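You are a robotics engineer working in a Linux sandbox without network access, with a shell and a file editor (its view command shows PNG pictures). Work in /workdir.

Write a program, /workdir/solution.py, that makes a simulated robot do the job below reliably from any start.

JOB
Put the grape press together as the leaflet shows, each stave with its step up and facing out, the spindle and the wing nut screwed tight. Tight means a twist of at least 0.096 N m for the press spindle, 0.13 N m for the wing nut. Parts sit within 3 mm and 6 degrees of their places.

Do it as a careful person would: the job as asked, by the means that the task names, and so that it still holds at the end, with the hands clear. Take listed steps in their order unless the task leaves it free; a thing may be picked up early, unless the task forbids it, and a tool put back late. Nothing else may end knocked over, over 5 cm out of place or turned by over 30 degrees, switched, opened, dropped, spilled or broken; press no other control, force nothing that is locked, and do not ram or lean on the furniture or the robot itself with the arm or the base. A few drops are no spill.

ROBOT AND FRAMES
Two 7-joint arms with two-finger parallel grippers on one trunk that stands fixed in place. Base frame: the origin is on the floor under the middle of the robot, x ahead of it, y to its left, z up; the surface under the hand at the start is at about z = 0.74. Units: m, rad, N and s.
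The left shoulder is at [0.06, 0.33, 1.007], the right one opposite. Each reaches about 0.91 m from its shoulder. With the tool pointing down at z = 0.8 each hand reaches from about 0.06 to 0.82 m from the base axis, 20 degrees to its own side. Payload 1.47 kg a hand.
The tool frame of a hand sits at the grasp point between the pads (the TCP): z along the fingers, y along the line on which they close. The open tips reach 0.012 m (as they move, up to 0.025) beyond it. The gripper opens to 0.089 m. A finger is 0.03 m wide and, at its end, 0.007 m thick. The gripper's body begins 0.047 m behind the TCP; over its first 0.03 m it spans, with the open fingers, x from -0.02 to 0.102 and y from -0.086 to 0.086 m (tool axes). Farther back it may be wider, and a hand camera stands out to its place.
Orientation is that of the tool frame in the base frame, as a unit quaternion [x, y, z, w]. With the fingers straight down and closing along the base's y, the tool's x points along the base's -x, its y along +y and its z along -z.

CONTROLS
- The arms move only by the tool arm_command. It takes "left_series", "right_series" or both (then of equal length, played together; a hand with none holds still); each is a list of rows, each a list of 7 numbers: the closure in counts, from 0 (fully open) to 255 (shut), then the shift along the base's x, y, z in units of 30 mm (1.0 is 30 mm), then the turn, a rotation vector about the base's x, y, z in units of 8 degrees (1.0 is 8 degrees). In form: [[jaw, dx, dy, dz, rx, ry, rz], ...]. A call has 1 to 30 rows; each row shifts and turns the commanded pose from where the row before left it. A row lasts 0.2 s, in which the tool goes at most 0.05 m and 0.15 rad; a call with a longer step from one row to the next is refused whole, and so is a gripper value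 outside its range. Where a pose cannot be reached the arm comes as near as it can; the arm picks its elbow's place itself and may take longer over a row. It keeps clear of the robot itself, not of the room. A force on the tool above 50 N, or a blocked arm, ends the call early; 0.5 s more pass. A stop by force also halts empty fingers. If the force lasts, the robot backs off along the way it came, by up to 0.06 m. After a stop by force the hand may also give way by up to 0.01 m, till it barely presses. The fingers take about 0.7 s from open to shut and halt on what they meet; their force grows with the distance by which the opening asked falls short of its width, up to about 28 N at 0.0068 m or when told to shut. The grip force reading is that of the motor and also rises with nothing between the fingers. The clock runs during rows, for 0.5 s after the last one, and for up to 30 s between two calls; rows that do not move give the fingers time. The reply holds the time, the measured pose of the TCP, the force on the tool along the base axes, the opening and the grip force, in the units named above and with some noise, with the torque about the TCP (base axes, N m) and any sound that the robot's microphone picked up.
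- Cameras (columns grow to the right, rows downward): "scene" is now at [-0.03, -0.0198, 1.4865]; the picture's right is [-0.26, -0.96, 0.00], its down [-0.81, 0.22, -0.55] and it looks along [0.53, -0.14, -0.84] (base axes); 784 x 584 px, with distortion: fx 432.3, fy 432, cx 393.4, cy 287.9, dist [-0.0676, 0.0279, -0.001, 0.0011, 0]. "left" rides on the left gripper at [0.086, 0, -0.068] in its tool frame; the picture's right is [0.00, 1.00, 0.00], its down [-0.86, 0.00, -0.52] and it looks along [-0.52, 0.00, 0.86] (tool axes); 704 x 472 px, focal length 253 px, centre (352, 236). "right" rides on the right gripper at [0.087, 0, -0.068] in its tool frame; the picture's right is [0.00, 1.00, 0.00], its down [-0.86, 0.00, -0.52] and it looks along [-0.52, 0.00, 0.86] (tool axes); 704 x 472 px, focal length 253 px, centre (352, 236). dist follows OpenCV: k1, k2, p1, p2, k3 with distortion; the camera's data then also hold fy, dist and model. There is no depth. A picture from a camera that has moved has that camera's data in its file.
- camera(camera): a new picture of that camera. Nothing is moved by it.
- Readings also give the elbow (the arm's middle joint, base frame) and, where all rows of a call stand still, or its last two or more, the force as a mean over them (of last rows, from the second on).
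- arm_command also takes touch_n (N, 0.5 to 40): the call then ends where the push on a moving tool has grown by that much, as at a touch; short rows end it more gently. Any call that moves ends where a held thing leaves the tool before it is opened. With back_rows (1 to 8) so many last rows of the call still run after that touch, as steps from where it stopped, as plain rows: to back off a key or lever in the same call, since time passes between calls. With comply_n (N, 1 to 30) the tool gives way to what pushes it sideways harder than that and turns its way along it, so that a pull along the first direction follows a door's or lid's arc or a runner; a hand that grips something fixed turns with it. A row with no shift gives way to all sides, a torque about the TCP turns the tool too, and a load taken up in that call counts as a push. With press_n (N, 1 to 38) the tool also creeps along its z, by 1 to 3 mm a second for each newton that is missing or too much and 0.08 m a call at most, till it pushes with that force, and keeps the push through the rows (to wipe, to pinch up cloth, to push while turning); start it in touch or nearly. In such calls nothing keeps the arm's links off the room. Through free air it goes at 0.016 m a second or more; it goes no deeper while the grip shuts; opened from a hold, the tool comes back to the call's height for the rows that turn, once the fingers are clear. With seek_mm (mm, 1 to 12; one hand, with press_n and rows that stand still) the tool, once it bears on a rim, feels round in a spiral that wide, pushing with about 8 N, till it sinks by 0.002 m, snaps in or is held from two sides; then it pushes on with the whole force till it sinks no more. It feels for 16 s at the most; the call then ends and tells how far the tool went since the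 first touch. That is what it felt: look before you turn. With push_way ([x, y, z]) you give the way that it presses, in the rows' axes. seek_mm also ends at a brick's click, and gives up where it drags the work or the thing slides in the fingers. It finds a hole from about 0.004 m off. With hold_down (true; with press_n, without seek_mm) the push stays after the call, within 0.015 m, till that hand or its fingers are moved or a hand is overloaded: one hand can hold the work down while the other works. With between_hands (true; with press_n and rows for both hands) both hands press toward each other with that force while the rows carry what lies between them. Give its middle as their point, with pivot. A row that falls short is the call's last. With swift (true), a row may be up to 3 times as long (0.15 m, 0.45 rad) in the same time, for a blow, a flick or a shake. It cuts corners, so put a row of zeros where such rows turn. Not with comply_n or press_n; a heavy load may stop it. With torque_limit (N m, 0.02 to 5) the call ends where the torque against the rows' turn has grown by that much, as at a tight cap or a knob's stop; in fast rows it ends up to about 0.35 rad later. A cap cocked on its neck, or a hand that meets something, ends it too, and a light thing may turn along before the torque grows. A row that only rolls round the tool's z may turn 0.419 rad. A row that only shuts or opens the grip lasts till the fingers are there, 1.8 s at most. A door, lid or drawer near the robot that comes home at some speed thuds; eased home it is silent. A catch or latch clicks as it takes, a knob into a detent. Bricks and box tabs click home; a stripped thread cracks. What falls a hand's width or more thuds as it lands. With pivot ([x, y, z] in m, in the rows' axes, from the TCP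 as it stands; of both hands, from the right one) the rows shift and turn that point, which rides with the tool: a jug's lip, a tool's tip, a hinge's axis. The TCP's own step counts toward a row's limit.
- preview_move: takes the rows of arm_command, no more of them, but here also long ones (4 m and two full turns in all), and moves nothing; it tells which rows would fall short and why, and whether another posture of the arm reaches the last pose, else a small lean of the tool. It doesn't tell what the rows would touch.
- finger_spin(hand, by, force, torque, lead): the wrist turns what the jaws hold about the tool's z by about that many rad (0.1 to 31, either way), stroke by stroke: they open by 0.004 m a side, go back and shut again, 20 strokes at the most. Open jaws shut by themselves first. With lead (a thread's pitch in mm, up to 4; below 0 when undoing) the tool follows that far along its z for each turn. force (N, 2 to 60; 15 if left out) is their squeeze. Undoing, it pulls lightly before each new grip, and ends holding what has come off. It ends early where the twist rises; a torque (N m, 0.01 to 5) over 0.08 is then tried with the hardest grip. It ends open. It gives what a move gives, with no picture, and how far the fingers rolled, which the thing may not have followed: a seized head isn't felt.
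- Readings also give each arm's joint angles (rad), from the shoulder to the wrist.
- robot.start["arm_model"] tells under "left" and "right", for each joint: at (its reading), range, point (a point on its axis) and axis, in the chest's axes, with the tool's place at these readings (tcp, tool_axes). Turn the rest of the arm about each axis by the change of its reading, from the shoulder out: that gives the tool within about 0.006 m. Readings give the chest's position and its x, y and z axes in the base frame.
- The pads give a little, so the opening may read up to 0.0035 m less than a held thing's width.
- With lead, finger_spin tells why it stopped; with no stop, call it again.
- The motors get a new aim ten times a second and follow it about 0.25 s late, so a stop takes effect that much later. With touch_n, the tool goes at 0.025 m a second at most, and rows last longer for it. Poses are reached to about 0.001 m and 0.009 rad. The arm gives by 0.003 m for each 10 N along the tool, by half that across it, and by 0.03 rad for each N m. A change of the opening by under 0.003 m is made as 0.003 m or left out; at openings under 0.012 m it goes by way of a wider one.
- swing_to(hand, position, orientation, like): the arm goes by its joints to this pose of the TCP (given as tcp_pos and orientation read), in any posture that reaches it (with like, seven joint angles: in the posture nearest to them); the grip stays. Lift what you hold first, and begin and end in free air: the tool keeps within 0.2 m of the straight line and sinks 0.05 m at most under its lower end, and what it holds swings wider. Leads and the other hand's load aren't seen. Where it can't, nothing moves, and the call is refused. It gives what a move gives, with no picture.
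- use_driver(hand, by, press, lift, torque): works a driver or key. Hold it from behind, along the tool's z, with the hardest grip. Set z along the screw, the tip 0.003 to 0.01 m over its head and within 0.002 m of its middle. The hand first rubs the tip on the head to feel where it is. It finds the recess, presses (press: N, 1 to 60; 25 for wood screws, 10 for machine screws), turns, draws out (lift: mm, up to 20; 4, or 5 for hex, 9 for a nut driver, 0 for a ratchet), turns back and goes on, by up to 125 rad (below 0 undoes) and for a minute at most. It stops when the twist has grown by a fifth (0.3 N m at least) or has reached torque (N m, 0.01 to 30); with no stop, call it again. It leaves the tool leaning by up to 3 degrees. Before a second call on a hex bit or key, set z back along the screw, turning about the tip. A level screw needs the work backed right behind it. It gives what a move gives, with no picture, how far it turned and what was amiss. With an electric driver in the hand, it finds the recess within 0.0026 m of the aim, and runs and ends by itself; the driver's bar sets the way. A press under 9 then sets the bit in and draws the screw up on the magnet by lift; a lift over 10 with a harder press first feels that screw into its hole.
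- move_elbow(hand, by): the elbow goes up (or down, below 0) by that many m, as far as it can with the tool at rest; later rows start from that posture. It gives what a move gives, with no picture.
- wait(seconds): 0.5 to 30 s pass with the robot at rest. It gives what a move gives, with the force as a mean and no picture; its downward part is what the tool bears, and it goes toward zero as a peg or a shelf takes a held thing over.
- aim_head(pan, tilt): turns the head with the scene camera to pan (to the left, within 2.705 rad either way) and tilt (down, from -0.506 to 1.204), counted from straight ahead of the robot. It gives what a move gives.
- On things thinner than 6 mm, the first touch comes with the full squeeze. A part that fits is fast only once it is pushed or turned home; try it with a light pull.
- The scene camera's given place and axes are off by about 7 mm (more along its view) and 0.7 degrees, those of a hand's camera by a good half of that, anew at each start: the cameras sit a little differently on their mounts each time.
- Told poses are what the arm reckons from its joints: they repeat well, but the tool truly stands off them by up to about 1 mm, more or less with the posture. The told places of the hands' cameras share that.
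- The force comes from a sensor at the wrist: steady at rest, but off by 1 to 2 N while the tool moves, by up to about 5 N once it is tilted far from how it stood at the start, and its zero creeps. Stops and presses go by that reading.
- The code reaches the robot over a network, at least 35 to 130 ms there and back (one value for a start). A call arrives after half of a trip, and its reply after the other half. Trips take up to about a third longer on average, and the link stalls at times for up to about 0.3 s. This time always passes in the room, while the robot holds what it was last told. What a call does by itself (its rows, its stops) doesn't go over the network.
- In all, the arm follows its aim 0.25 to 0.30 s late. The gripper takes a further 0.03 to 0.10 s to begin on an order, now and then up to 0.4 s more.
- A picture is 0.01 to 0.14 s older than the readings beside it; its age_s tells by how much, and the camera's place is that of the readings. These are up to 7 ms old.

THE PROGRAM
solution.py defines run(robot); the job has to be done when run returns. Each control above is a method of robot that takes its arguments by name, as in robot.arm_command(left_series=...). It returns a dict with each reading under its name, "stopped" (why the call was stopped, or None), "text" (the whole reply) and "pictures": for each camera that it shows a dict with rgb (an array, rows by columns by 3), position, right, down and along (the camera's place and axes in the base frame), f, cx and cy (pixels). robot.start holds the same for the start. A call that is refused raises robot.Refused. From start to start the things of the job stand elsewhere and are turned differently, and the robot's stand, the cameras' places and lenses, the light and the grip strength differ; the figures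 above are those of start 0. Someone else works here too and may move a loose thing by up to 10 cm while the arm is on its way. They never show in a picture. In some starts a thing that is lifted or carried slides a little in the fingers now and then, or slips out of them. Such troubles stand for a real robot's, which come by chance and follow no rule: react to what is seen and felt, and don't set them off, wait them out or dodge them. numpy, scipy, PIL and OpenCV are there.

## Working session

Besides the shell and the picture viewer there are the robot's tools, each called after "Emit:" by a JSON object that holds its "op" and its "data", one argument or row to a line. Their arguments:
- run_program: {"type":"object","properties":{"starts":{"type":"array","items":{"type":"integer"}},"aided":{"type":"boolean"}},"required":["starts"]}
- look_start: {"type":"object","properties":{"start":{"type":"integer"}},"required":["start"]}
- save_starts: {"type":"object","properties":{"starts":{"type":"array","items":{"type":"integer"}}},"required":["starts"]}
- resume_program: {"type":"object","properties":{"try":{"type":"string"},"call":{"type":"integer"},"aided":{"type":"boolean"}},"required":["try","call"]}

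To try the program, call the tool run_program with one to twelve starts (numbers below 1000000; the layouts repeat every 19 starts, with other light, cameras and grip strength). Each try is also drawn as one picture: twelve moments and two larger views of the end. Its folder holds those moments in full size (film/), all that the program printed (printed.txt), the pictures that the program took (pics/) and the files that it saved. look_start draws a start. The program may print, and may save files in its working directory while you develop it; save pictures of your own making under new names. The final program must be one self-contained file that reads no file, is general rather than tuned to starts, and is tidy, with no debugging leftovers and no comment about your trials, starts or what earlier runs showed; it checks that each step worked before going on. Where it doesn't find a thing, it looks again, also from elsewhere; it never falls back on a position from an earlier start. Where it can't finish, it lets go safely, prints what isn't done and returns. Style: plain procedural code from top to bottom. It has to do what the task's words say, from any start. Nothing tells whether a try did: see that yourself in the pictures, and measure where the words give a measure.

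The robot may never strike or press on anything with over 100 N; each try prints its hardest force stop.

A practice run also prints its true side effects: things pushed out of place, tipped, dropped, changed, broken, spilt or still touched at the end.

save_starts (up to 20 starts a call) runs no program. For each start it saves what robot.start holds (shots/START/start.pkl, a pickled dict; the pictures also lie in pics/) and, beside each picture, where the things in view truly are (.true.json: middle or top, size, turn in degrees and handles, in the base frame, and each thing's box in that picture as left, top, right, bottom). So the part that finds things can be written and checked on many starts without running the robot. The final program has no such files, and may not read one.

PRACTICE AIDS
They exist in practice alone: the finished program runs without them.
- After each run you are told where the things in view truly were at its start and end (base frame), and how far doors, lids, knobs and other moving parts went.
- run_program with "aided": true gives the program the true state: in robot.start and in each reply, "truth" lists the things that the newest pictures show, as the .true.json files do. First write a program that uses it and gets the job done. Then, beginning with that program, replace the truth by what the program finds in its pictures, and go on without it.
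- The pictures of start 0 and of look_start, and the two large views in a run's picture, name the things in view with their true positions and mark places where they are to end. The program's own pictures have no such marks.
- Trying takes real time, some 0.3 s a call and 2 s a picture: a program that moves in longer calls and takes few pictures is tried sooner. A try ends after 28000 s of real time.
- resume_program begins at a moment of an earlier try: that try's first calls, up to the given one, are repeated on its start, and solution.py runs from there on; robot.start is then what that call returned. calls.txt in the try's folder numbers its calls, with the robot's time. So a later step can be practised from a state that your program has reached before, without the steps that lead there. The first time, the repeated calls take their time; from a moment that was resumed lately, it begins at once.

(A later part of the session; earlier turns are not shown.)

```bash
cd /workdir && cat src/10_head.py src/20_shapes.py src/30_vision.py
```

```text
"""Puts the grape press together in the order of its leaflet.

Parts are found by fitting their edges in the pictures of the hand cameras, and are set in by feel.
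Lengths are in metres and angles in degrees. A pose is a 4 x 4 matrix in the base frame; a part's own
frame lies in the middle of its underside, with z up.
"""
import cv2
import numpy as np
from scipy.spatial.transform import Rotation

robot = None
state = {}


class Trouble(Exception):
    """A step went wrong."""


def attempt(step, *arguments):
    """Runs a step. Gives what went wrong, or None."""
    try:
        step(*arguments)
    except Trouble as trouble:
        return str(trouble)
    return None


# ---------------------------------------------------------------- poses

def pose_of(place=(0, 0, 0), yaw=0.0, pitch=0.0, roll=0.0):
    pose = np.eye(4)
    pose[:3, :3] = Rotation.from_euler("ZYX", [yaw, pitch, roll], degrees=True).as_matrix()
    pose[:3, 3] = place
    return pose


def nudge(step):
    """The pose for a shift and a rotation vector, six numbers in all."""
    pose = pose_of(step[:3])
    pose[:3, :3] = Rotation.from_rotvec(step[3:]).as_matrix()
    return pose


def shifted(pose, x=0.0, y=0.0, z=0.0):
    return pose_of((x, y, z)) @ pose


def aim(place, facing, lean=0.0):
    """A tool pose with the fingers down and the camera toward facing; with lean the fingers point that way too."""
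    return pose_of(place, facing, -lean) @ np.diag([1, -1, -1, 1])


def carry(pose, points):
    return np.asarray(points, float) @ pose[:3, :3].T + pose[:3, 3]


def inverse(pose):
    return np.linalg.inv(pose)


def yaw_of(pose):
    return np.degrees(np.arctan2(pose[1, 0], pose[0, 0]))


def tilt_of(pose):
    return np.degrees(np.arccos(min(1.0, abs(pose[2, 2]))))


def wrap(angle, period=360.0):
    return (angle + period / 2) % period - period / 2


def heading(angle):
    return np.array([np.cos(np.radians(angle)), np.sin(np.radians(angle)), 0.0])


def apart(a, b):
    """The level distance between two poses."""
    return np.linalg.norm(a[:2, 3] - b[:2, 3])


# ---------------------------------------------------------------- shapes of the parts

def polygon(apothem, sides=0, x=0.0, y=0.0, turn=0.0):
    """Corners of a regular polygon with a side facing along x; without a number of sides, of a circle."""
    sides = sides or max(12, int(apothem * 3000))
    angles = (np.arange(sides) + 0.5) * 2 * np.pi / sides + np.radians(turn)
    return np.c_[np.cos(angles), np.sin(angles)] * apothem / np.cos(np.pi / sides) + [x, y]


def rectangle(x0, x1, y0, y1, turn=0.0):
    return np.array([[x0, y0], [x1, y0], [x1, y1], [x0, y1]]) @ pose_of(yaw=turn)[:2, :2].T


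def line(a, b):
    """Samples of a straight edge: rows of a point and the direction there."""
    a, b = np.array(a, float), np.array(b, float)
    length = np.linalg.norm(b - a)
    count = max(1, int(length / 0.002))
    along = (np.arange(count)[:, None] + 1) / (count + 1)
    return np.c_[a + along * (b - a), np.tile((b - a) / length, (count, 1))]


def outline(corners, z):
    return np.vstack([line([*a, z], [*b, z]) for a, b in zip(corners, np.roll(corners, -1, axis=0))])


def ring(radius, z, sides=0, **where):
    return outline(polygon(radius, sides, **where), z)


def prism(corners, z0, z1):
    """A convex solid: rows of an outward normal and its offset."""
    steps = np.roll(corners, -1, axis=0) - corners
    normals = np.c_[steps[:, 1], -steps[:, 0]] / np.linalg.norm(steps, axis=1)[:, None]
    walls = np.c_[normals, np.zeros(len(corners)), (normals * corners).sum(1)]
    return np.vstack([walls, [0, 0, 1, z1], [0, 0, -1, -z0]])


def cylinder(radius, z0, z1):
    return prism(polygon(radius, 16), z0, z1)


def moved(pose, edges):
    return np.c_[carry(pose, edges[:, :3]), edges[:, 3:] @ pose[:3, :3].T]


def moved_solids(pose, solids):
    result = []
    for solid in solids:
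        normals = solid[:, :3] @ pose[:3, :3].T
        result.append(np.c_[normals, solid[:, 3] + normals @ pose[:3, 3]])
    return result


def shape(name, edges, solids=(), yaws=(0,), **facts):
    """A part: its edges, a thinned set of them for searching, the solids that can hide them, and its turns."""
    thinned = [edge[np.linspace(0, len(edge) - 1, min(len(edge), 28)).astype(int)] for edge in edges]
    return dict(name=name, edges=np.vstack(edges), sparse=np.vstack(thinned), solids=list(solids), yaws=list(yaws),
                groups=edges, **facts)


def height_of(part):
    return part["bulk"][-2, 3]


def joined(name, members):
    """One shape of several parts, each with its pose."""
    return shape(name, [moved(pose, part["edges"]) for part, pose in members],
                 [solid for part, pose in members for solid in moved_solids(pose, part["solids"])])


def pinch(x, z, facing, lean=0.0, turn=0.0):
    """A grip, as the pose of the point between the fingertips in the part's frame."""
    return pose_of(yaw=turn) @ aim((x, 0, z), facing, lean)


def lies(turns, width, radius, depth, heights, lean=30, slant=0):
    """Ways for a part to lie, each with the turn that brings its underside to x, that radius from its axis.

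    The fingers reach past the axis by depth. The first grip leans, so that the part can be raised to within slant.
    """
    grips = [aim((heights[0], 0, 0.015 * np.sin(np.radians(lean)) - depth), 0, -lean)]
    grips += [aim((z, 0, -depth), facing) for z in heights for facing in (0, 180)]
    grips = [pose_of(pitch=-90) @ grip for grip in grips]
    return [dict(turn=pose_of(yaw=turn), width=width, radius=radius, slant=slant, grips=grips) for turn in turns]


def flanks(radius, z0, z1):
    """The outline of a cylinder that is seen from x."""
    return np.vstack([line([0, y, z0], [0, y, z1]) for y in (radius, -radius)])


# A part's bulk is the room that it takes. Its width is the opening of the jaws that hold it by one of its grips.
# Its side edges are those that show when it lies on a side; those of a round part are given as seen from x.
ROUND = range(0, 360, 15)

BASE = shape(
    "press base",
    [ring(0.11185, 0.056), ring(0.10705, 0.056), ring(0.0138, 0.056), ring(0.0063, 0.056),
     ring(0.0024, 0.0695, y=0.0892), ring(0.0024, 0.0695, y=-0.0892)],
    bulk=cylinder(0.115, 0, 0.07))

DISC = shape(
    "drain disc",
    [ring(0.0618, 0.0027), ring(0.0204, 0.0155), ring(0.0152, 0.0155)],
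    [cylinder(0.0204, 0, 0.0155), cylinder(0.0618, 0, 0.0027)],
    bulk=cylinder(0.062, 0, 0.016), width=0.0407, grips=[pinch(0, 0.0048, facing) for facing in ROUND])

HOOP_WALL = [prism(rectangle(0.0643, 0.0845, -0.021, 0.021, turn), 0, 0.022) for turn in range(0, 360, 30)]
EARS = shape(
    "ears",
    [np.vstack([line([x, side * 0.086, 0.022], [x, side * 0.101, 0.022]) for x in (-0.0105, -0.0045, 0.0045, 0.0105)])
     for side in (-1, 1)], HOOP_WALL)
POCKET_HOOP = shape(
    "pocket hoop",
    [ring(0.0845, 0.022, 12), ring(0.0643, 0.022, 12), EARS["edges"],
     np.vstack([outline(rectangle(0.0675, 0.0805, -0.0145, 0.0145, turn), 0.022) for turn in range(0, 360, 30)])],
    HOOP_WALL,
    yaws=range(-90, 90, 5), bulk=cylinder(0.09, 0, 0.022), width=0.02,
    grips=[pinch(0.0744, 0.004, facing, turn=turn) for turn in (0, 30, 150, 180, 210, 330) for facing in (90, -90)])

STAVE_BODY, STAVE_TENON = rectangle(-0.00555, 0.00555, -0.01366, 0.01366), rectangle(-0.0056, 0.0009, -0.0116, 0.0116)
STAVE = shape(
    "stave",
    [outline(STAVE_TENON, 0.105), outline(STAVE_BODY, 0.0868), outline(STAVE_BODY, 0),
     np.vstack([line([*corner, 0], [*corner, 0.085]) for corner in STAVE_BODY]),
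     np.vstack([line([*corner, 0.087], [*corner, 0.104]) for corner in STAVE_TENON])],
    [prism(STAVE_BODY, 0, 0.0868), prism(STAVE_TENON, 0.08, 0.105)],
    bulk=prism(STAVE_BODY, 0, 0.105), width=0.0118,
    grips=[pinch(0, 0.065, facing, lean) for lean in (0, 8, -8) for facing in (90, -90)],
    lies=lies((0, 180), 0.0273, 0.0056, 0.0027, (0.065, 0.04, 0.018))
    + lies((90, 270), 0.0111, 0.0137, 0.008, (0.065, 0.04, 0.018)), tilt=150)

TOP_HOOP = shape(
    "top hoop",
    [ring(0.0802, 0.020), ring(0.0772, 0.020), ring(0.0802, 0.0025), ring(0.077, 0.0018)],
    [prism(rectangle(0.0775, 0.0805, -0.008, 0.008, turn), 0, 0.020) for turn in range(0, 360, 10)],
    bulk=cylinder(0.081, 0, 0.02), width=0.004,
    grips=[pinch(0.0785, 0.009, facing, turn=turn) for turn in ROUND for facing in (90, -90)])

SPINDLE = shape(
    "spindle",
    [ring(0.00605, 0.1403), ring(0.006, 0)], [cylinder(0.0078, 0.010, 0.139), cylinder(0.006, 0, 0.010)],
    bulk=cylinder(0.008, 0, 0.1403), width=0.016, grips=[pinch(0, 0.076, facing) for facing in ROUND],
    lies=lies(range(360), 0.016, 0.008, 0.005, (0.074, 0.048, 0.092, 0.028, 0.112)), tilt=150, round=True,
    berth=0.06, side_edges=[flanks(0.008, 0.012, 0.135)[::2], line([0.008, 0, 0.01], [0.008, 0, 0.028]),
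                [[0.008, 0, z, 0, 1, 0] for z in np.arange(0.034, 0.135, 0.004)]])

STAND = shape(
    "spindle's stand",
    [ring(0.026, 0.0465, 4), ring(0.0088, 0.0465), ring(0.00605, 0.1473)],
    [cylinder(0.008, 0, 0.145)], yaws=range(-45, 45, 6), bulk=cylinder(0.035, 0, 0.148))

EMPTY_STAND = shape("empty stand", [ring(0.026, 0.0465, 4)], bulk=cylinder(0.035, 0, 0.047))

PLATE = shape(
    "pressing plate",
    [ring(0.063, 0.014), ring(0.019, 0.056), ring(0.0088, 0.056)],
    [cylinder(0.019, 0, 0.056), cylinder(0.063, 0, 0.014)],
    bulk=cylinder(0.063, 0, 0.056), width=0.036, grips=[pinch(0, 0.038, facing) for facing in ROUND])

BLOCK = shape(
    "block",
    [ring(0.025, 0.0283), ring(0.0093, 0.0283), ring(0.025, 0.0)], [cylinder(0.025, 0, 0.0283)],
    bulk=cylinder(0.025, 0, 0.0283), width=0.05,
    grips=[pinch(0, 0.014, facing, lean) for facing in ROUND for lean in (22, 32)],
    lies=lies(range(360), 0.05, 0.025, 0.01, (0.014,), 10, 25), tilt=95, round=True,
    side_edges=[flanks(0.025, 0, 0.0283), ring(0.0093, 0)])


def wings(*corners):
    """Edges on both faces of both wings of the nut, along these corners."""
    return np.vstack([line([end * x0, y, z0], [end * x1, y, z1]) for end in (1, -1) for y in (0.0037, -0.0037)
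                      for (x0, z0), (x1, z1) in zip(corners, corners[1:])])


NUT = shape(
    "wing nut",
    [ring(0.01417, 0.0252), ring(0.0088, 0.0252), ring(0.0208, 0.0023),
     wings((0.016, 0.0264), (0.027, 0.0376), (0.037, 0.0364))],
    [cylinder(0.0142, 0, 0.0252)] + [prism(rectangle(x0, 0.038, -0.0037, 0.0037, turn), 0.008, z1)
                                     for x0, z1 in ((0.014, 0.026), (0.024, 0.032)) for turn in (0, 180)],
    yaws=range(-90, 90, 10), bulk=cylinder(0.04, 0, 0.038), width=0.0278,
    grips=[pinch(0, 0.008, facing) for facing in (-22.5, 157.5)],
    lies=lies((90, 270), 0.076, 0.0208, 0.002, (0.031,), 10, 25), tilt=135,
    side_edges=[ring(0.0208, 0)[::2], ring(0.0088, 0),
                wings((0.014, 0.007), (0.031, 0.012), (0.038, 0.031), (0.036, 0.0366))[::2]])

# The space behind the press, on its right, that is left to the sloping leaflet.
LEAFLET = np.array([[-0.866, 0, 0.5, -0.11], [0, 1, 0, -0.04], [0, -1, 0, 0.48]])

SLOTS = [pose_of((x, y, 0.0054)) for x in (0.03, -0.03) for y in np.arange(-2.5, 3) * 0.05]


def rack_with(slots):
    """The rack with staves in these slots."""
    rails = [rectangle(0.0129, 0.0471, -0.1502, 0.1502, turn) for turn in (0, 180)]
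    edges = [outline(rail, 0.0258) for rail in rails]
    edges += [np.vstack([moved(SLOTS[slot], outline(corners, z)) for slot in slots[half::2]])
              for corners, z in ((STAVE_TENON, 0.105), (STAVE_BODY, 0.0868)) for half in range(min(2, len(slots)))]
    solids = [solid for slot in slots for solid in moved_solids(SLOTS[slot], STAVE["solids"])]
    return shape("stave rack", edges, solids + [prism(rail, 0, 0.0258) for rail in rails], yaws=range(90, 270, 2),
                 bulk=prism(rectangle(-0.048, 0.048, -0.151, 0.151), 0, 0.111 if slots else 0.026))

# ---------------------------------------------------------------- seeing

def tip_depth(width):
    """How far the fingertips reach beyond the TCP at this opening."""
    return np.sqrt(0.055 ** 2 - (width / 2 - 0.009) ** 2) - 0.030


def finger_solids(width):
    tip, half = tip_depth(width), width / 2
    solids = [prism(rectangle(-0.03, 0.04, -0.1, 0.1), -0.1, -0.045)]
    for turn in (0, 180):
        solids.append(prism(rectangle(-0.018, 0.018, half - 0.0005, half + 0.011, turn), -0.06, tip + 0.002))
        solids.append(prism(rectangle(-0.020, 0.020, half - 0.0005, half + 0.020, turn), -0.06, tip - 0.014))
        solids.append(prism(rectangle(-0.022, 0.022, half - 0.0005, 0.1, turn), -0.06, tip - 0.040))
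    return solids


def told_camera(picture):
    pose = pose_of(picture["position"])
    pose[:3, :3] = Rotation.from_matrix(np.c_[picture["right"], picture["down"], picture["along"]]).as_matrix()
    return pose


def make_view(hand, picture, width):
    image = 255 * (np.asarray(picture["rgb"], np.float32) / 255) ** 0.7
    told = told_camera(picture)
    tool = told @ inverse(state[hand]["camera"])
    return dict(hand=hand, image=cv2.GaussianBlur(image, (0, 0), 0.6), told=told, tool=tool,
                f=picture["f"], centre=np.array([picture["cx"] - 0.5, picture["cy"] - 0.5]),
                solids=moved_solids(tool, finger_solids(width)))


def camera_of(view):
    return view["told"] @ nudge(state[view["hand"]]["mount"])


def project(view, points):
    local = carry(inverse(camera_of(view)), points)
    return local[..., :2] / np.maximum(local[..., 2:], 0.005) * view["f"] + view["centre"]


def project_edges(view, points, directions):
    """Pixels of edge samples, and the edges' unit normals in the picture."""
    pixels = project(view, points)
    along = project(view, points + directions * 1e-4) - pixels
    return pixels, along[..., ::-1] * [1, -1] / (np.linalg.norm(along, axis=-1, keepdims=True) + 1e-9)


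def in_picture(view, pixels):
    return ((pixels > 5) & (pixels < np.array(view["image"].shape[1::-1]) - 6)).all(-1)


def hidden(eye, points, solids):
    """Which points have one of the solids between them and the eye."""
    rays = eye - points
    result = np.zeros(len(points), bool)
    for solid in solids:
        slope = rays @ solid[:, :3].T + 1e-12
        crossing = (solid[:, 3] - 0.0004 - points @ solid[:, :3].T) / slope
        enter = np.where(slope < 0, crossing, 0).max(1)
        leave = np.where(slope > 0, crossing, 1).min(1)
        result |= enter < leave
    return result


def edge_field(view):
    """Per pixel, the direction of the edge as a doubled angle, with a length near 1 on any clear edge."""
    if "field" not in view:
        gx, gy = (cv2.Sobel(view["image"], cv2.CV_32F, *order) / 8 for order in ((1, 0), (0, 1)))
        xx, yy, xy = (gx * gx).sum(2), (gy * gy).sum(2), (gx * gy).sum(2)
        scale = (xx + yy + cv2.GaussianBlur(xx + yy, (0, 0), 2)) / 2 + 25
        view["field"] = cv2.GaussianBlur(np.dstack([(xx - yy) / scale, 2 * xy / scale]), (0, 0), 0.8)
    return view["field"]


def edge_agreement(view, x, y, z, dx, dy, dz):
    """How well the picture agrees with each of these edge samples, given in the camera's frame."""
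    f, cx, cy = np.float32([view["f"], *view["centre"]])
    depth = np.maximum(z, 0.005)
    u, v = x / depth, y / depth
    du, dv = dx - u * dz, dy - v * dz
    seen = cv2.remap(edge_field(view), u * f + cx, v * f + cy, cv2.INTER_LINEAR)
    return (seen[..., 0] * (dv * dv - du * du) - seen[..., 1] * 2 * du * dv) / (du * du + dv * dv + 1e-9)


def edge_scores(view, part, pose, places, solids=()):
    """How well the picture agrees with the edges of the part, turned as in pose, at each of the places."""
    edges = moved(pose, part["sparse"])
    edges = edges[~hidden(camera_of(view)[:3, 3], edges[:, :3], [*moved_solids(pose, part["solids"]), *solids])]
    to_camera = inverse(camera_of(view))
    samples = moved(to_camera, edges).T.astype(np.float32)
    shifts = ((places - pose[:3, 3]) @ to_camera[:3, :3].T).astype(np.float32)
    scores = [edge_agreement(view, *(samples[:3, None] + shift.T[..., None]), *samples[3:]).sum(1)
              for shift in np.array_split(shifts, len(places) // 300 + 1)]
    return np.concatenate(scores) / max(10, len(edges))


def agreement(view, part, pose, solids=()):
    return edge_scores(view, part, pose, pose[None, :3, 3], solids)[0]


def grid(centre, span, step, heights=(0.0,)):
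    xs = np.arange(-round(span / step), round(span / step) + 1) * step
    return np.stack(np.meshgrid(xs, xs, heights), -1).reshape(-1, 3) + centre


def search(view, part, poses, places, solids=()):
    """For each of the places, the best score among the turns of these poses, and which pose gave it."""
    scores = np.array([edge_scores(view, part, pose, places, solids) for pose in poses])
    return scores.max(0), scores.argmax(0)


def best_near(view, part, pose, span, heights=(0.0,), turns=(0.0,), solids=()):
    """The pose that agrees best with the picture, up to span from the given one."""
    poses, places = [pose @ pose_of(yaw=turn) for turn in turns], grid(pose[:3, 3], span, 0.001, heights)
    scores, which = search(view, part, poses, places, solids)
    return shifted(poses[which[scores.argmax()]], *(places[scores.argmax()] - pose[:3, 3]))


def match(view, part, pose, reach, solids=()):
    """Pairs the part's visible edge samples with edges of the picture up to reach pixels away."""
    edges = moved(pose, part["edges"])
    pixels, normals = project_edges(view, edges[:, :3], edges[:, 3:])
    blocking = [*view["solids"], *moved_solids(pose, part["solids"]), *solids]
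    visible = in_picture(view, pixels) & ~hidden(camera_of(view)[:3, 3], edges[:, :3], blocking)
    points, pixels, normals = part["edges"][visible, :3], pixels[visible], normals[visible]
    if not len(points):
        return dict(view=view, points=points, pixels=pixels, normals=normals, visible=0, close=0)
    steps = np.arange(-reach - 0.5, reach + 0.51, 0.25)
    probes = (pixels[:, None] + normals[:, None] * steps[:, None]).astype(np.float32)
    colours = cv2.remap(view["image"], probes[..., 0], probes[..., 1], cv2.INTER_CUBIC)
    contrast, steps = np.linalg.norm(colours[:, 4:] - colours[:, :-4], axis=2), steps[2:-2]
    before, here, after = contrast[:, :-2], contrast[:, 1:-1], contrast[:, 2:]
    worth = np.sqrt(here) * (here >= before) * (here > after) * (here > 5) * np.exp(-0.5 * (steps[1:-1] / reach) ** 2)
    best = np.arange(len(points)), worth.argmax(1)
    a, b, c = before[best], here[best], after[best]
    offsets = steps[1:-1][best[1]] + 0.125 * (a - c) / np.minimum(a - 2 * b + c, -1e-6)
    found = worth[best] > 0
    return dict(view=view, points=points[found], pixels=(pixels + normals * offsets[:, None])[found],
                normals=normals[found], visible=len(points), close=int((found & (abs(offsets) < 0.8)).sum()))


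def solve(matches, start, change, slack, tolerance, tune=False):
    """Refines the change of a pose, and with tune the camera's mount, to bring the edges onto their matches."""
    arm = state[matches[0]["view"]["hand"]]
    weight = 1 / np.r_[slack, MOUNT_SLACK if tune else [1e-9] * 6] ** 2
    for _ in range(5):
        pose = start @ nudge(change)
        normal, gradient = np.diag(weight), weight * np.r_[change, arm["mount"] * tune]
        for found in matches:
            view, points, normals = found["view"], found["points"], found["normals"]
            to_camera = inverse(camera_of(view)) @ pose
            local = carry(to_camera, points)
            flat = local[:, :2] / local[:, 2:]
            error = ((flat * view["f"] + view["centre"] - found["pixels"]) * normals).sum(1)
            pull = np.c_[normals, -(normals * flat).sum(1)] * view["f"] / local[:, 2:]
            own = pull @ to_camera[:3, :3]
            rows = np.c_[own, np.cross(points, own), -pull, -np.cross(local, pull)]
            trust = 1 / (1 + (error / tolerance) ** 2) / 0.6 ** 2
            normal += rows.T @ (rows * trust[:, None])
            gradient += rows.T @ (error * trust)
        step = -np.linalg.solve(normal, gradient)
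        change = change + step[:6]
        if tune:
            arm["mount"] = arm["mount"] + step[6:]
    return change


def fit(views, part, start, slack, solids=(), tune=False, reaches=(3, 2, 1.5, 1.5)):
    """Fits the part to the views. Gives its pose and the share of its visible edges that were seen there."""
    change = np.zeros(6)
    for reach in reaches:
        matches = [match(view, part, start @ nudge(change), reach, solids) for view in views]
        change = solve(matches, start, change, slack, reach / 4, tune)
    pose = start @ nudge(change)
    matches = [match(view, part, pose, 1.5, solids) for view in views]
    return pose, sum(m["close"] for m in matches) / max(30, sum(m["visible"] for m in matches))


MOUNT_SLACK = [0.004] * 3 + [0.01] * 3
LYING = [0.005, 0.005, 0.0003, 1e-5, 1e-5, 0.05]
PINCHED = [0.001, 0.0005, 0.002, 0.004, 0.005, 0.01]
SAGGING = [0.001, 0.0005, 0.002, 0.015, 0.005, 0.01]
FREE = [0.01] * 3 + [0.05] * 3
```

```bash
cd /workdir && cat src/40_motion.py src/50_find.py
```

```text
# ---------------------------------------------------------------- moving

HANDS = ("left", "right")
PARKS = dict(left=aim((0.30, 0.36, 1.10), 0), right=aim((0.30, -0.46, 1.10), 0))
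FULL_OPENING = 0.0888


def call(control, **arguments):
    state["reading"] = getattr(robot, control)(**arguments)
    return state["reading"]


def reading(hand, name):
    return np.array(state["reading"][f"{hand}_{name}"])


def tool(hand):
    pose = pose_of(reading(hand, "tcp_pos"))
    pose[:3, :3] = Rotation.from_quat(reading(hand, "orientation")).as_matrix()
    return pose


def hang(hand):
    """How far the hand and its load reach below the TCP."""
    load = state[hand]["load"]
    return max(0.025, 0.005 + inverse(load["held"])[2, 3]) if load else 0.025


def check_hold(hand):
    load = state[hand]["load"]
    if load and reading(hand, "grip_width") < 0.002:
        state[hand]["load"], state["lost"] = None, tool(hand)
        raise Trouble(f"the {load['part']['name']} slipped out of the fingers")


def outward(hand, pose):
    """The level vector from the shoulder to the pose."""
    return (pose[:3, 3] - state[hand]["shoulder"]) * [1, 1, 0]


def bearing(hand, pose):
    return np.degrees(np.arctan2(*outward(hand, pose)[1::-1]))


def wrist_turn(hand, pose):
    """How far the camera is turned from the side of the hand that looks away from the shoulder."""
    x, y, _ = outward(hand, pose) @ pose[:3, :3]
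    return np.degrees(np.arctan2(y, x))


def wrist(hand, pose):
    return carry(pose, -0.076 * heading(wrist_turn(hand, pose)) - [0, 0, 0.247])


def stretch(hand, pose):
    return np.linalg.norm(wrist(hand, pose) - state[hand]["shoulder"])


def reaches(hand, pose):
    return abs(wrist_turn(hand, pose)) < 158 and 0.15 < stretch(hand, pose) < 0.636 and wrist(hand, pose)[2] > 0.85


def posture(hand, pose):
    """Joint angles for the pose with the elbow upright."""
    model = state[hand]["model"]
    first, last = model["axis"][0][2], -np.dot(model["axis"][6], model["tool_axes"][2])
    joints = np.radians([first * bearing(hand, pose), 0, 0, 110, 0, 75, last * wrist_turn(hand, pose)])
    for _ in range(15):
        link, points, axes = state["chest"], [], []
        for at, point, axis, joint in zip(model["at"], np.array(model["point"]), np.array(model["axis"]), joints):
            points.append(carry(link, point))
            axes.append(link[:3, :3] @ axis)
            link = link @ nudge(np.r_[point, axis * (joint - at)]) @ pose_of(-point)
        tcp = carry(link, model["tcp"])
        turn = Rotation.from_matrix(pose[:3, :3] @ np.array(model["tool_axes"]) @ link[:3, :3].T).as_rotvec()
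        slopes = np.c_[np.cross(axes, tcp - points), axes].T * [1, 1, 0, 1, 1, 1, 1]
        step = slopes.T @ np.linalg.solve(slopes @ slopes.T + 1e-4 * np.eye(6), np.r_[pose[:3, 3] - tcp, turn])
        joints = joints + step / max(1, abs(step).max() / 0.4)
    return np.clip(joints, -3.05, 3.05)


def swing(hand, pose, halvings=2):
    """Moves the arm by its joints. Where there is no direct way, it goes by a pose halfway, or else straight."""
    try:
        reply = call("swing_to", hand=hand, position=pose[:3, 3].tolist(), like=posture(hand, pose).tolist(),
                     orientation=Rotation.from_matrix(pose[:3, :3]).as_quat().tolist())
    except robot.Refused:
        if halvings:
            middle = (state[hand]["aim"] + pose) / 2
            facing = bearing(hand, middle) + (wrist_turn(hand, state[hand]["aim"]) + wrist_turn(hand, pose)) / 2
            swing(hand, aloft(hand, aim(middle[:3, 3], facing)), halvings - 1)
            swing(hand, pose, halvings - 1)
        elif not move(hand, pose) or abs(tool(hand) - pose).max() > 0.03:
            raise Trouble(f"the {hand} arm can't get to {pose[:3, 3].round(2)}")
        return
    state[hand].update(aim=tool(hand) if reply["stopped"] else pose, settled=False)
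    check_hold(hand)
    if reply["stopped"]:
        raise Trouble(f"the {hand} arm was stopped on its way")


def play(hand, rows, **options):
    """Runs rows of a shift and a rotation vector, then rests. Tells whether they ran to their end."""
    series = [[state[hand]["jaw"], *np.divide(row[:3], 0.03).tolist(), *(np.degrees(row[3:]) / 8).tolist()]
              for row in [*rows, np.zeros(6), np.zeros(6)]]
    reply = call("arm_command", **{f"{hand}_series": series}, **options)
    start, total = state[hand]["aim"], np.sum([np.zeros(6), *rows], axis=0)
    if reply["stopped"] and total[:3].any():
        total *= np.clip((tool(hand) - start)[:3, 3] @ total[:3] / (total[:3] @ total[:3]), 0, 1)
    commanded = pose_of(start[:3, 3]) @ nudge(total) @ shifted(start, *-start[:3, 3])
    if "now the measured one" in reply["text"] or abs(commanded - tool(hand)).max() > 0.03:
        commanded = tool(hand)
    state[hand].update(aim=commanded, settled=True)
    check_hold(hand)
    return not reply["stopped"]


def move(hand, goal, step=0.03, **options):
    """Moves the tool along a straight line. Tells whether it got there without being stopped."""
    start = state[hand]["aim"]
    change = np.r_[(goal - start)[:3, 3], Rotation.from_matrix(goal[:3, :3] @ start[:3, :3].T).as_rotvec()]
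    count = min(28, int(max(np.linalg.norm(change[:3]) / step, np.linalg.norm(change[3:]) / 0.12)) + 1)
    return play(hand, [change / count] * count, **options)


def rise(hand, height, **options):
    return move(hand, shifted(state[hand]["aim"], z=height), **options)


def sink(hand, level, **options):
    return rise(hand, level - state[hand]["aim"][2, 3], **options)


def set_jaws(hand, width):
    state[hand]["jaw"] = int(np.clip(round(255 * (1 - width / FULL_OPENING)), 0, 255))
    play(hand, [np.zeros(6)])


def eased(hand, pose):
    """The pose, leant about the lowest point of the hand and its load as far as it takes to reach it."""
    pivot = pose[:3, 3] - [0, 0, hang(hand)]
    for lean in range(0, 46, 3):
        turn = np.radians(lean) * heading(bearing(hand, pose) - 90)
        leant = nudge(np.r_[pivot, turn]) @ shifted(pose, *-pivot)
        if reaches(hand, leant):
            return leant
    return pose


def aloft(hand, pose):
    """The pose, raised so that the hand and its load pass over everything."""
    ceiling = max([0.89] + [thing["pose"][2, 3] + height_of(thing["part"]) for thing in things_about()])
    load = state[hand]["load"]
    berth = load["part"].get("berth", 0.025) if load else 0.025
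    return eased(hand, shifted(pose, z=max(0, ceiling + berth + hang(hand) - pose[2, 3])))


def travel(hand, goal):
    """Takes the hand up, over everything and down to the goal. The other hand makes way first."""
    for other in HANDS:
        if other != hand and goal is not PARKS[hand] and apart(tool(other), PARKS[other]) > 0.01:
            travel(other, PARKS[other])
    state["last"] = hand
    start, goal = state[hand]["aim"], eased(hand, goal)
    if aloft(hand, start)[2, 3] > start[2, 3] + 0.005 and not move(hand, aloft(hand, start)):
        raise Trouble(f"the {hand} arm was stopped on its way up")
    if aloft(hand, goal)[2, 3] < goal[2, 3] + 0.005:
        swing(hand, goal)
        return
    swing(hand, aloft(hand, goal))
    if not move(hand, goal, step=0.015):
        raise Trouble(f"the {hand} arm was stopped on its way down")


def look(hand):
    if not state[hand]["settled"]:
        call("wait", seconds=0.6)
        state[hand]["settled"] = True
    return make_view(hand, robot.camera(camera=hand)["pictures"][hand], float(reading(hand, "grip_width")))


# ---------------------------------------------------------------- finding the parts

# Places of the TCP from which the table is surveyed, counted from the press.
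OUTLOOKS = [("right", -0.14, -0.36), ("right", -0.20, 0.02), ("left", -0.14, 0.36), ("left", 0.04, 0.30),
            ("right", -0.02, -0.24), ("right", -0.24, -0.24), ("left", -0.24, 0.22), ("left", -0.04, 0.46)]

# Wrist turn, lean, roll, shift toward the shoulder and across, and height of the views that calibrate a camera.
CALIBRATION_VIEWS = [(0, 0, 0, 0, 0, 0.206), (120, 0, 0, 0.02, 0.05, 0.196), (80, 0, 0, 0.08, -0.03, 0.196),
                     (90, 0, 22, 0, 0, 0.196), (0, 30, 0, 0.08, 0, 0.186), (-80, 0, 0, 0.08, 0.03, 0.196),
                     (-90, 25, 0, 0.03, 0.06, 0.186), (-120, 0, 0, 0.02, -0.05, 0.196)]


def things_about():
    """Every thing whose place is known, loose or built in."""
    return state["loose"] + [dict(part=part, pose=state["press"] @ seat) for part, seat in state["built"]]


def solids_about(but=None):
    return [solid for thing in things_about() if thing is not but
            for solid in moved_solids(thing["pose"], thing["part"]["solids"])]


def distances(points, pose, solid):
    return (carry(inverse(pose), points) @ solid[:, :3].T - solid[:, 3]).max(1)


def gaps(points, but=None):
    """How far each point is from the nearest known thing."""
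    return np.min([distances(points, thing["pose"], thing["part"]["bulk"])
                   for thing in things_about() if thing is not but], axis=0)


def levelled(hand, pose):
    """The pose set on the table as this arm reckons it."""
    return pose_of((*pose[:2, 3], state[hand]["table"]), yaw_of(pose))


def refit(view, part, pose, span=0.005, solids=()):
    """Fits a part that stands up to span from the pose. Gives the pose and how much of the part was seen."""
    turns = np.arange(-4, 5) if len(part["yaws"]) > 1 else [0]
    pose, seen = fit([view], part, best_near(view, part, pose, span, turns=turns, solids=solids), LYING, solids)
    if part is POCKET_HOOP:
        pose = max((pose @ pose_of(yaw=turn) for turn in range(-60, 91, 30)),
                   key=lambda turned: agreement(view, EARS, turned, view["solids"]))
    return pose, seen


def stands_at(view, part, pose, least):
    """The part's exact pose, if the picture agrees at least so well with a part standing here, else None."""
    pose, _ = refit(view, part, pose, 0.002, solids_about())
    return pose if agreement(view, part, pose, view["solids"] + solids_about()) > least else None


def look_over(hand, pose, turn):
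    """Looks down on a place, with the wrist at this turn."""
    facing = bearing(hand, pose) + turn
    travel(hand, aloft(hand, aim(pose[:3, 3] - 0.03 * heading(facing), facing, 10)))
    return look(hand)


def candidates(view, part, centre, span, but=None):
    """The likeliest places of the part on the table, up to span round the centre, and how much of it is seen there."""
    places = grid(levelled(view["hand"], centre)[:3, 3], span, 0.003)
    places = places[in_picture(view, project(view, places))]
    places = places[gaps(places + [0, 0, 0.001], but) > 0.01]
    if len(places):
        poses = [pose_of(np.median(places, axis=0), yaw) for yaw in part["yaws"]]
        scores, which = search(view, part, poses, places)
        for _ in range(3):
            best = scores.argmax()
            scores[np.linalg.norm(places - places[best], axis=1) < 0.02] = -1
            yield refit(view, part, pose_of(places[best], part["yaws"][which[best]]), 0.004)


def scan(view, part, centre, span, but=None):
    """The sightings of the part up to span round the centre, with their worth, best first."""
    sightings = []
    for pose, seen in candidates(view, part, centre, span, but):
        score = agreement(view, part, pose)
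        if seen > 0.6 and score > 0.42 and seen + score > 1.25:
            sightings.append((seen + score, pose))
    return sorted(sightings, key=lambda sighting: -sighting[0])


def overviews(first):
    """Views of the table from one outlook after the other, beginning with this hand."""
    for hand, x, y in sorted(OUTLOOKS, key=lambda outlook: outlook[0] != first):
        place = state["press"][:3, 3] + [x, y, 0.31]
        ahead = max(0, 0.37 - place[0])
        travel(hand, aim(place + [ahead, 0, 0], 0, 25 - 140 * ahead))
        yield look(hand)


def survey(parts, first):
    """Looks over the table till these parts are seen clearly, and notes where they are."""
    doubtful = [dict(part=part, worth=0.0) for part in parts]
    for view in overviews(first):
        for thing in doubtful:
            for worth, pose in scan(view, thing["part"], view["tool"], 0.42, but=thing)[:1]:
                if not thing["worth"]:
                    state["loose"].append(thing)
                if worth > thing["worth"]:
                    thing.update(worth=worth, pose=pose)
        doubtful = [thing for thing in doubtful if thing["worth"] < 1.4]
        if not doubtful:
            return


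def notes_on(part):
    return [thing for thing in state["loose"] if thing["part"] is part]


def find(part):
    """The note on a loose thing. Where there is none, the table is searched again, at last for a fallen part."""
    if not notes_on(part) and part is not STAVE and part is not SPINDLE:
        survey([part], state["last"])
    if not notes_on(part) and "grips" in part:
        recover(part)
    if not notes_on(part):
        raise Trouble(f"the {part['name']} wasn't found")
    return notes_on(part)[0]


def forget(thing):
    state["loose"] = [other for other in state["loose"] if other is not thing]


def find_base():
    """The rough place of the press base, from a camera that isn't calibrated yet."""
    for x, y in ((0.42, -0.10), (0.42, -0.30), (0.44, 0.05), (0.55, -0.15)):
        travel("right", aim((x, y, 1.06), 0, 25))
        view = look("right")
        places = grid((x + 0.1, y, 0.74), 0.35, 0.003, (-0.008, 0, 0.008))
        places = places[in_picture(view, project(view, places))]
        place = places[search(view, BASE, [pose_of(np.median(places, axis=0))], places)[0].argmax()]
        pose, seen = fit([view], BASE, pose_of(place), FREE)
        if seen > 0.55:
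            return pose_of((*pose[:2, 3], 0.74))
    raise Trouble("the press base wasn't found")


def calibrate(hand):
    """Finds how the hand's camera sits on its mount, and the press's exact place, from views of the base."""
    press, views, matches = state["press"], [], []
    way, excess = bearing(hand, press), max(0, np.linalg.norm(outward(hand, press)) - 0.64)
    for turn, lean, roll, back, across, height in CALIBRATION_VIEWS:
        place = press[:3, 3] - heading(way) * (excess + back) + heading(way + 90) * across + [0, 0, height]
        travel(hand, aim(place, way + turn, lean) @ pose_of(roll=-roll))
        view = look(hand)
        pose, seen = fit([view], BASE, best_near(view, BASE, press, 0.022, np.arange(-0.012, 0.013, 0.003)), FREE)
        if seen > 0.5:
            views.append(view)
            matches.append(match(view, BASE, pose, 1.5))
    if len(views) < 6:
        return False
    slack, change = [0.02, 0.02, 0.01, 1e-5, 1e-5, 0.02], np.zeros(6)
    for tolerance in (10, 1):
        change = solve(matches, press, change, slack, tolerance, tune=True)
    pose = max((press @ nudge(change) @ pose_of(yaw=turn) for turn in np.arange(-45, 45, 0.5)),
               key=lambda turned: sum(agreement(view, BASE, turned) for view in views))
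    pose, seen = fit(views, BASE, pose, slack, tune=True, reaches=(2, 1.5, 1.5))
    if seen < 0.7:
        state[hand]["mount"] = np.zeros(6)
        return False
    state["press"] = pose
    state[hand].update(press=pose, table=pose[2, 3])
    return True
```

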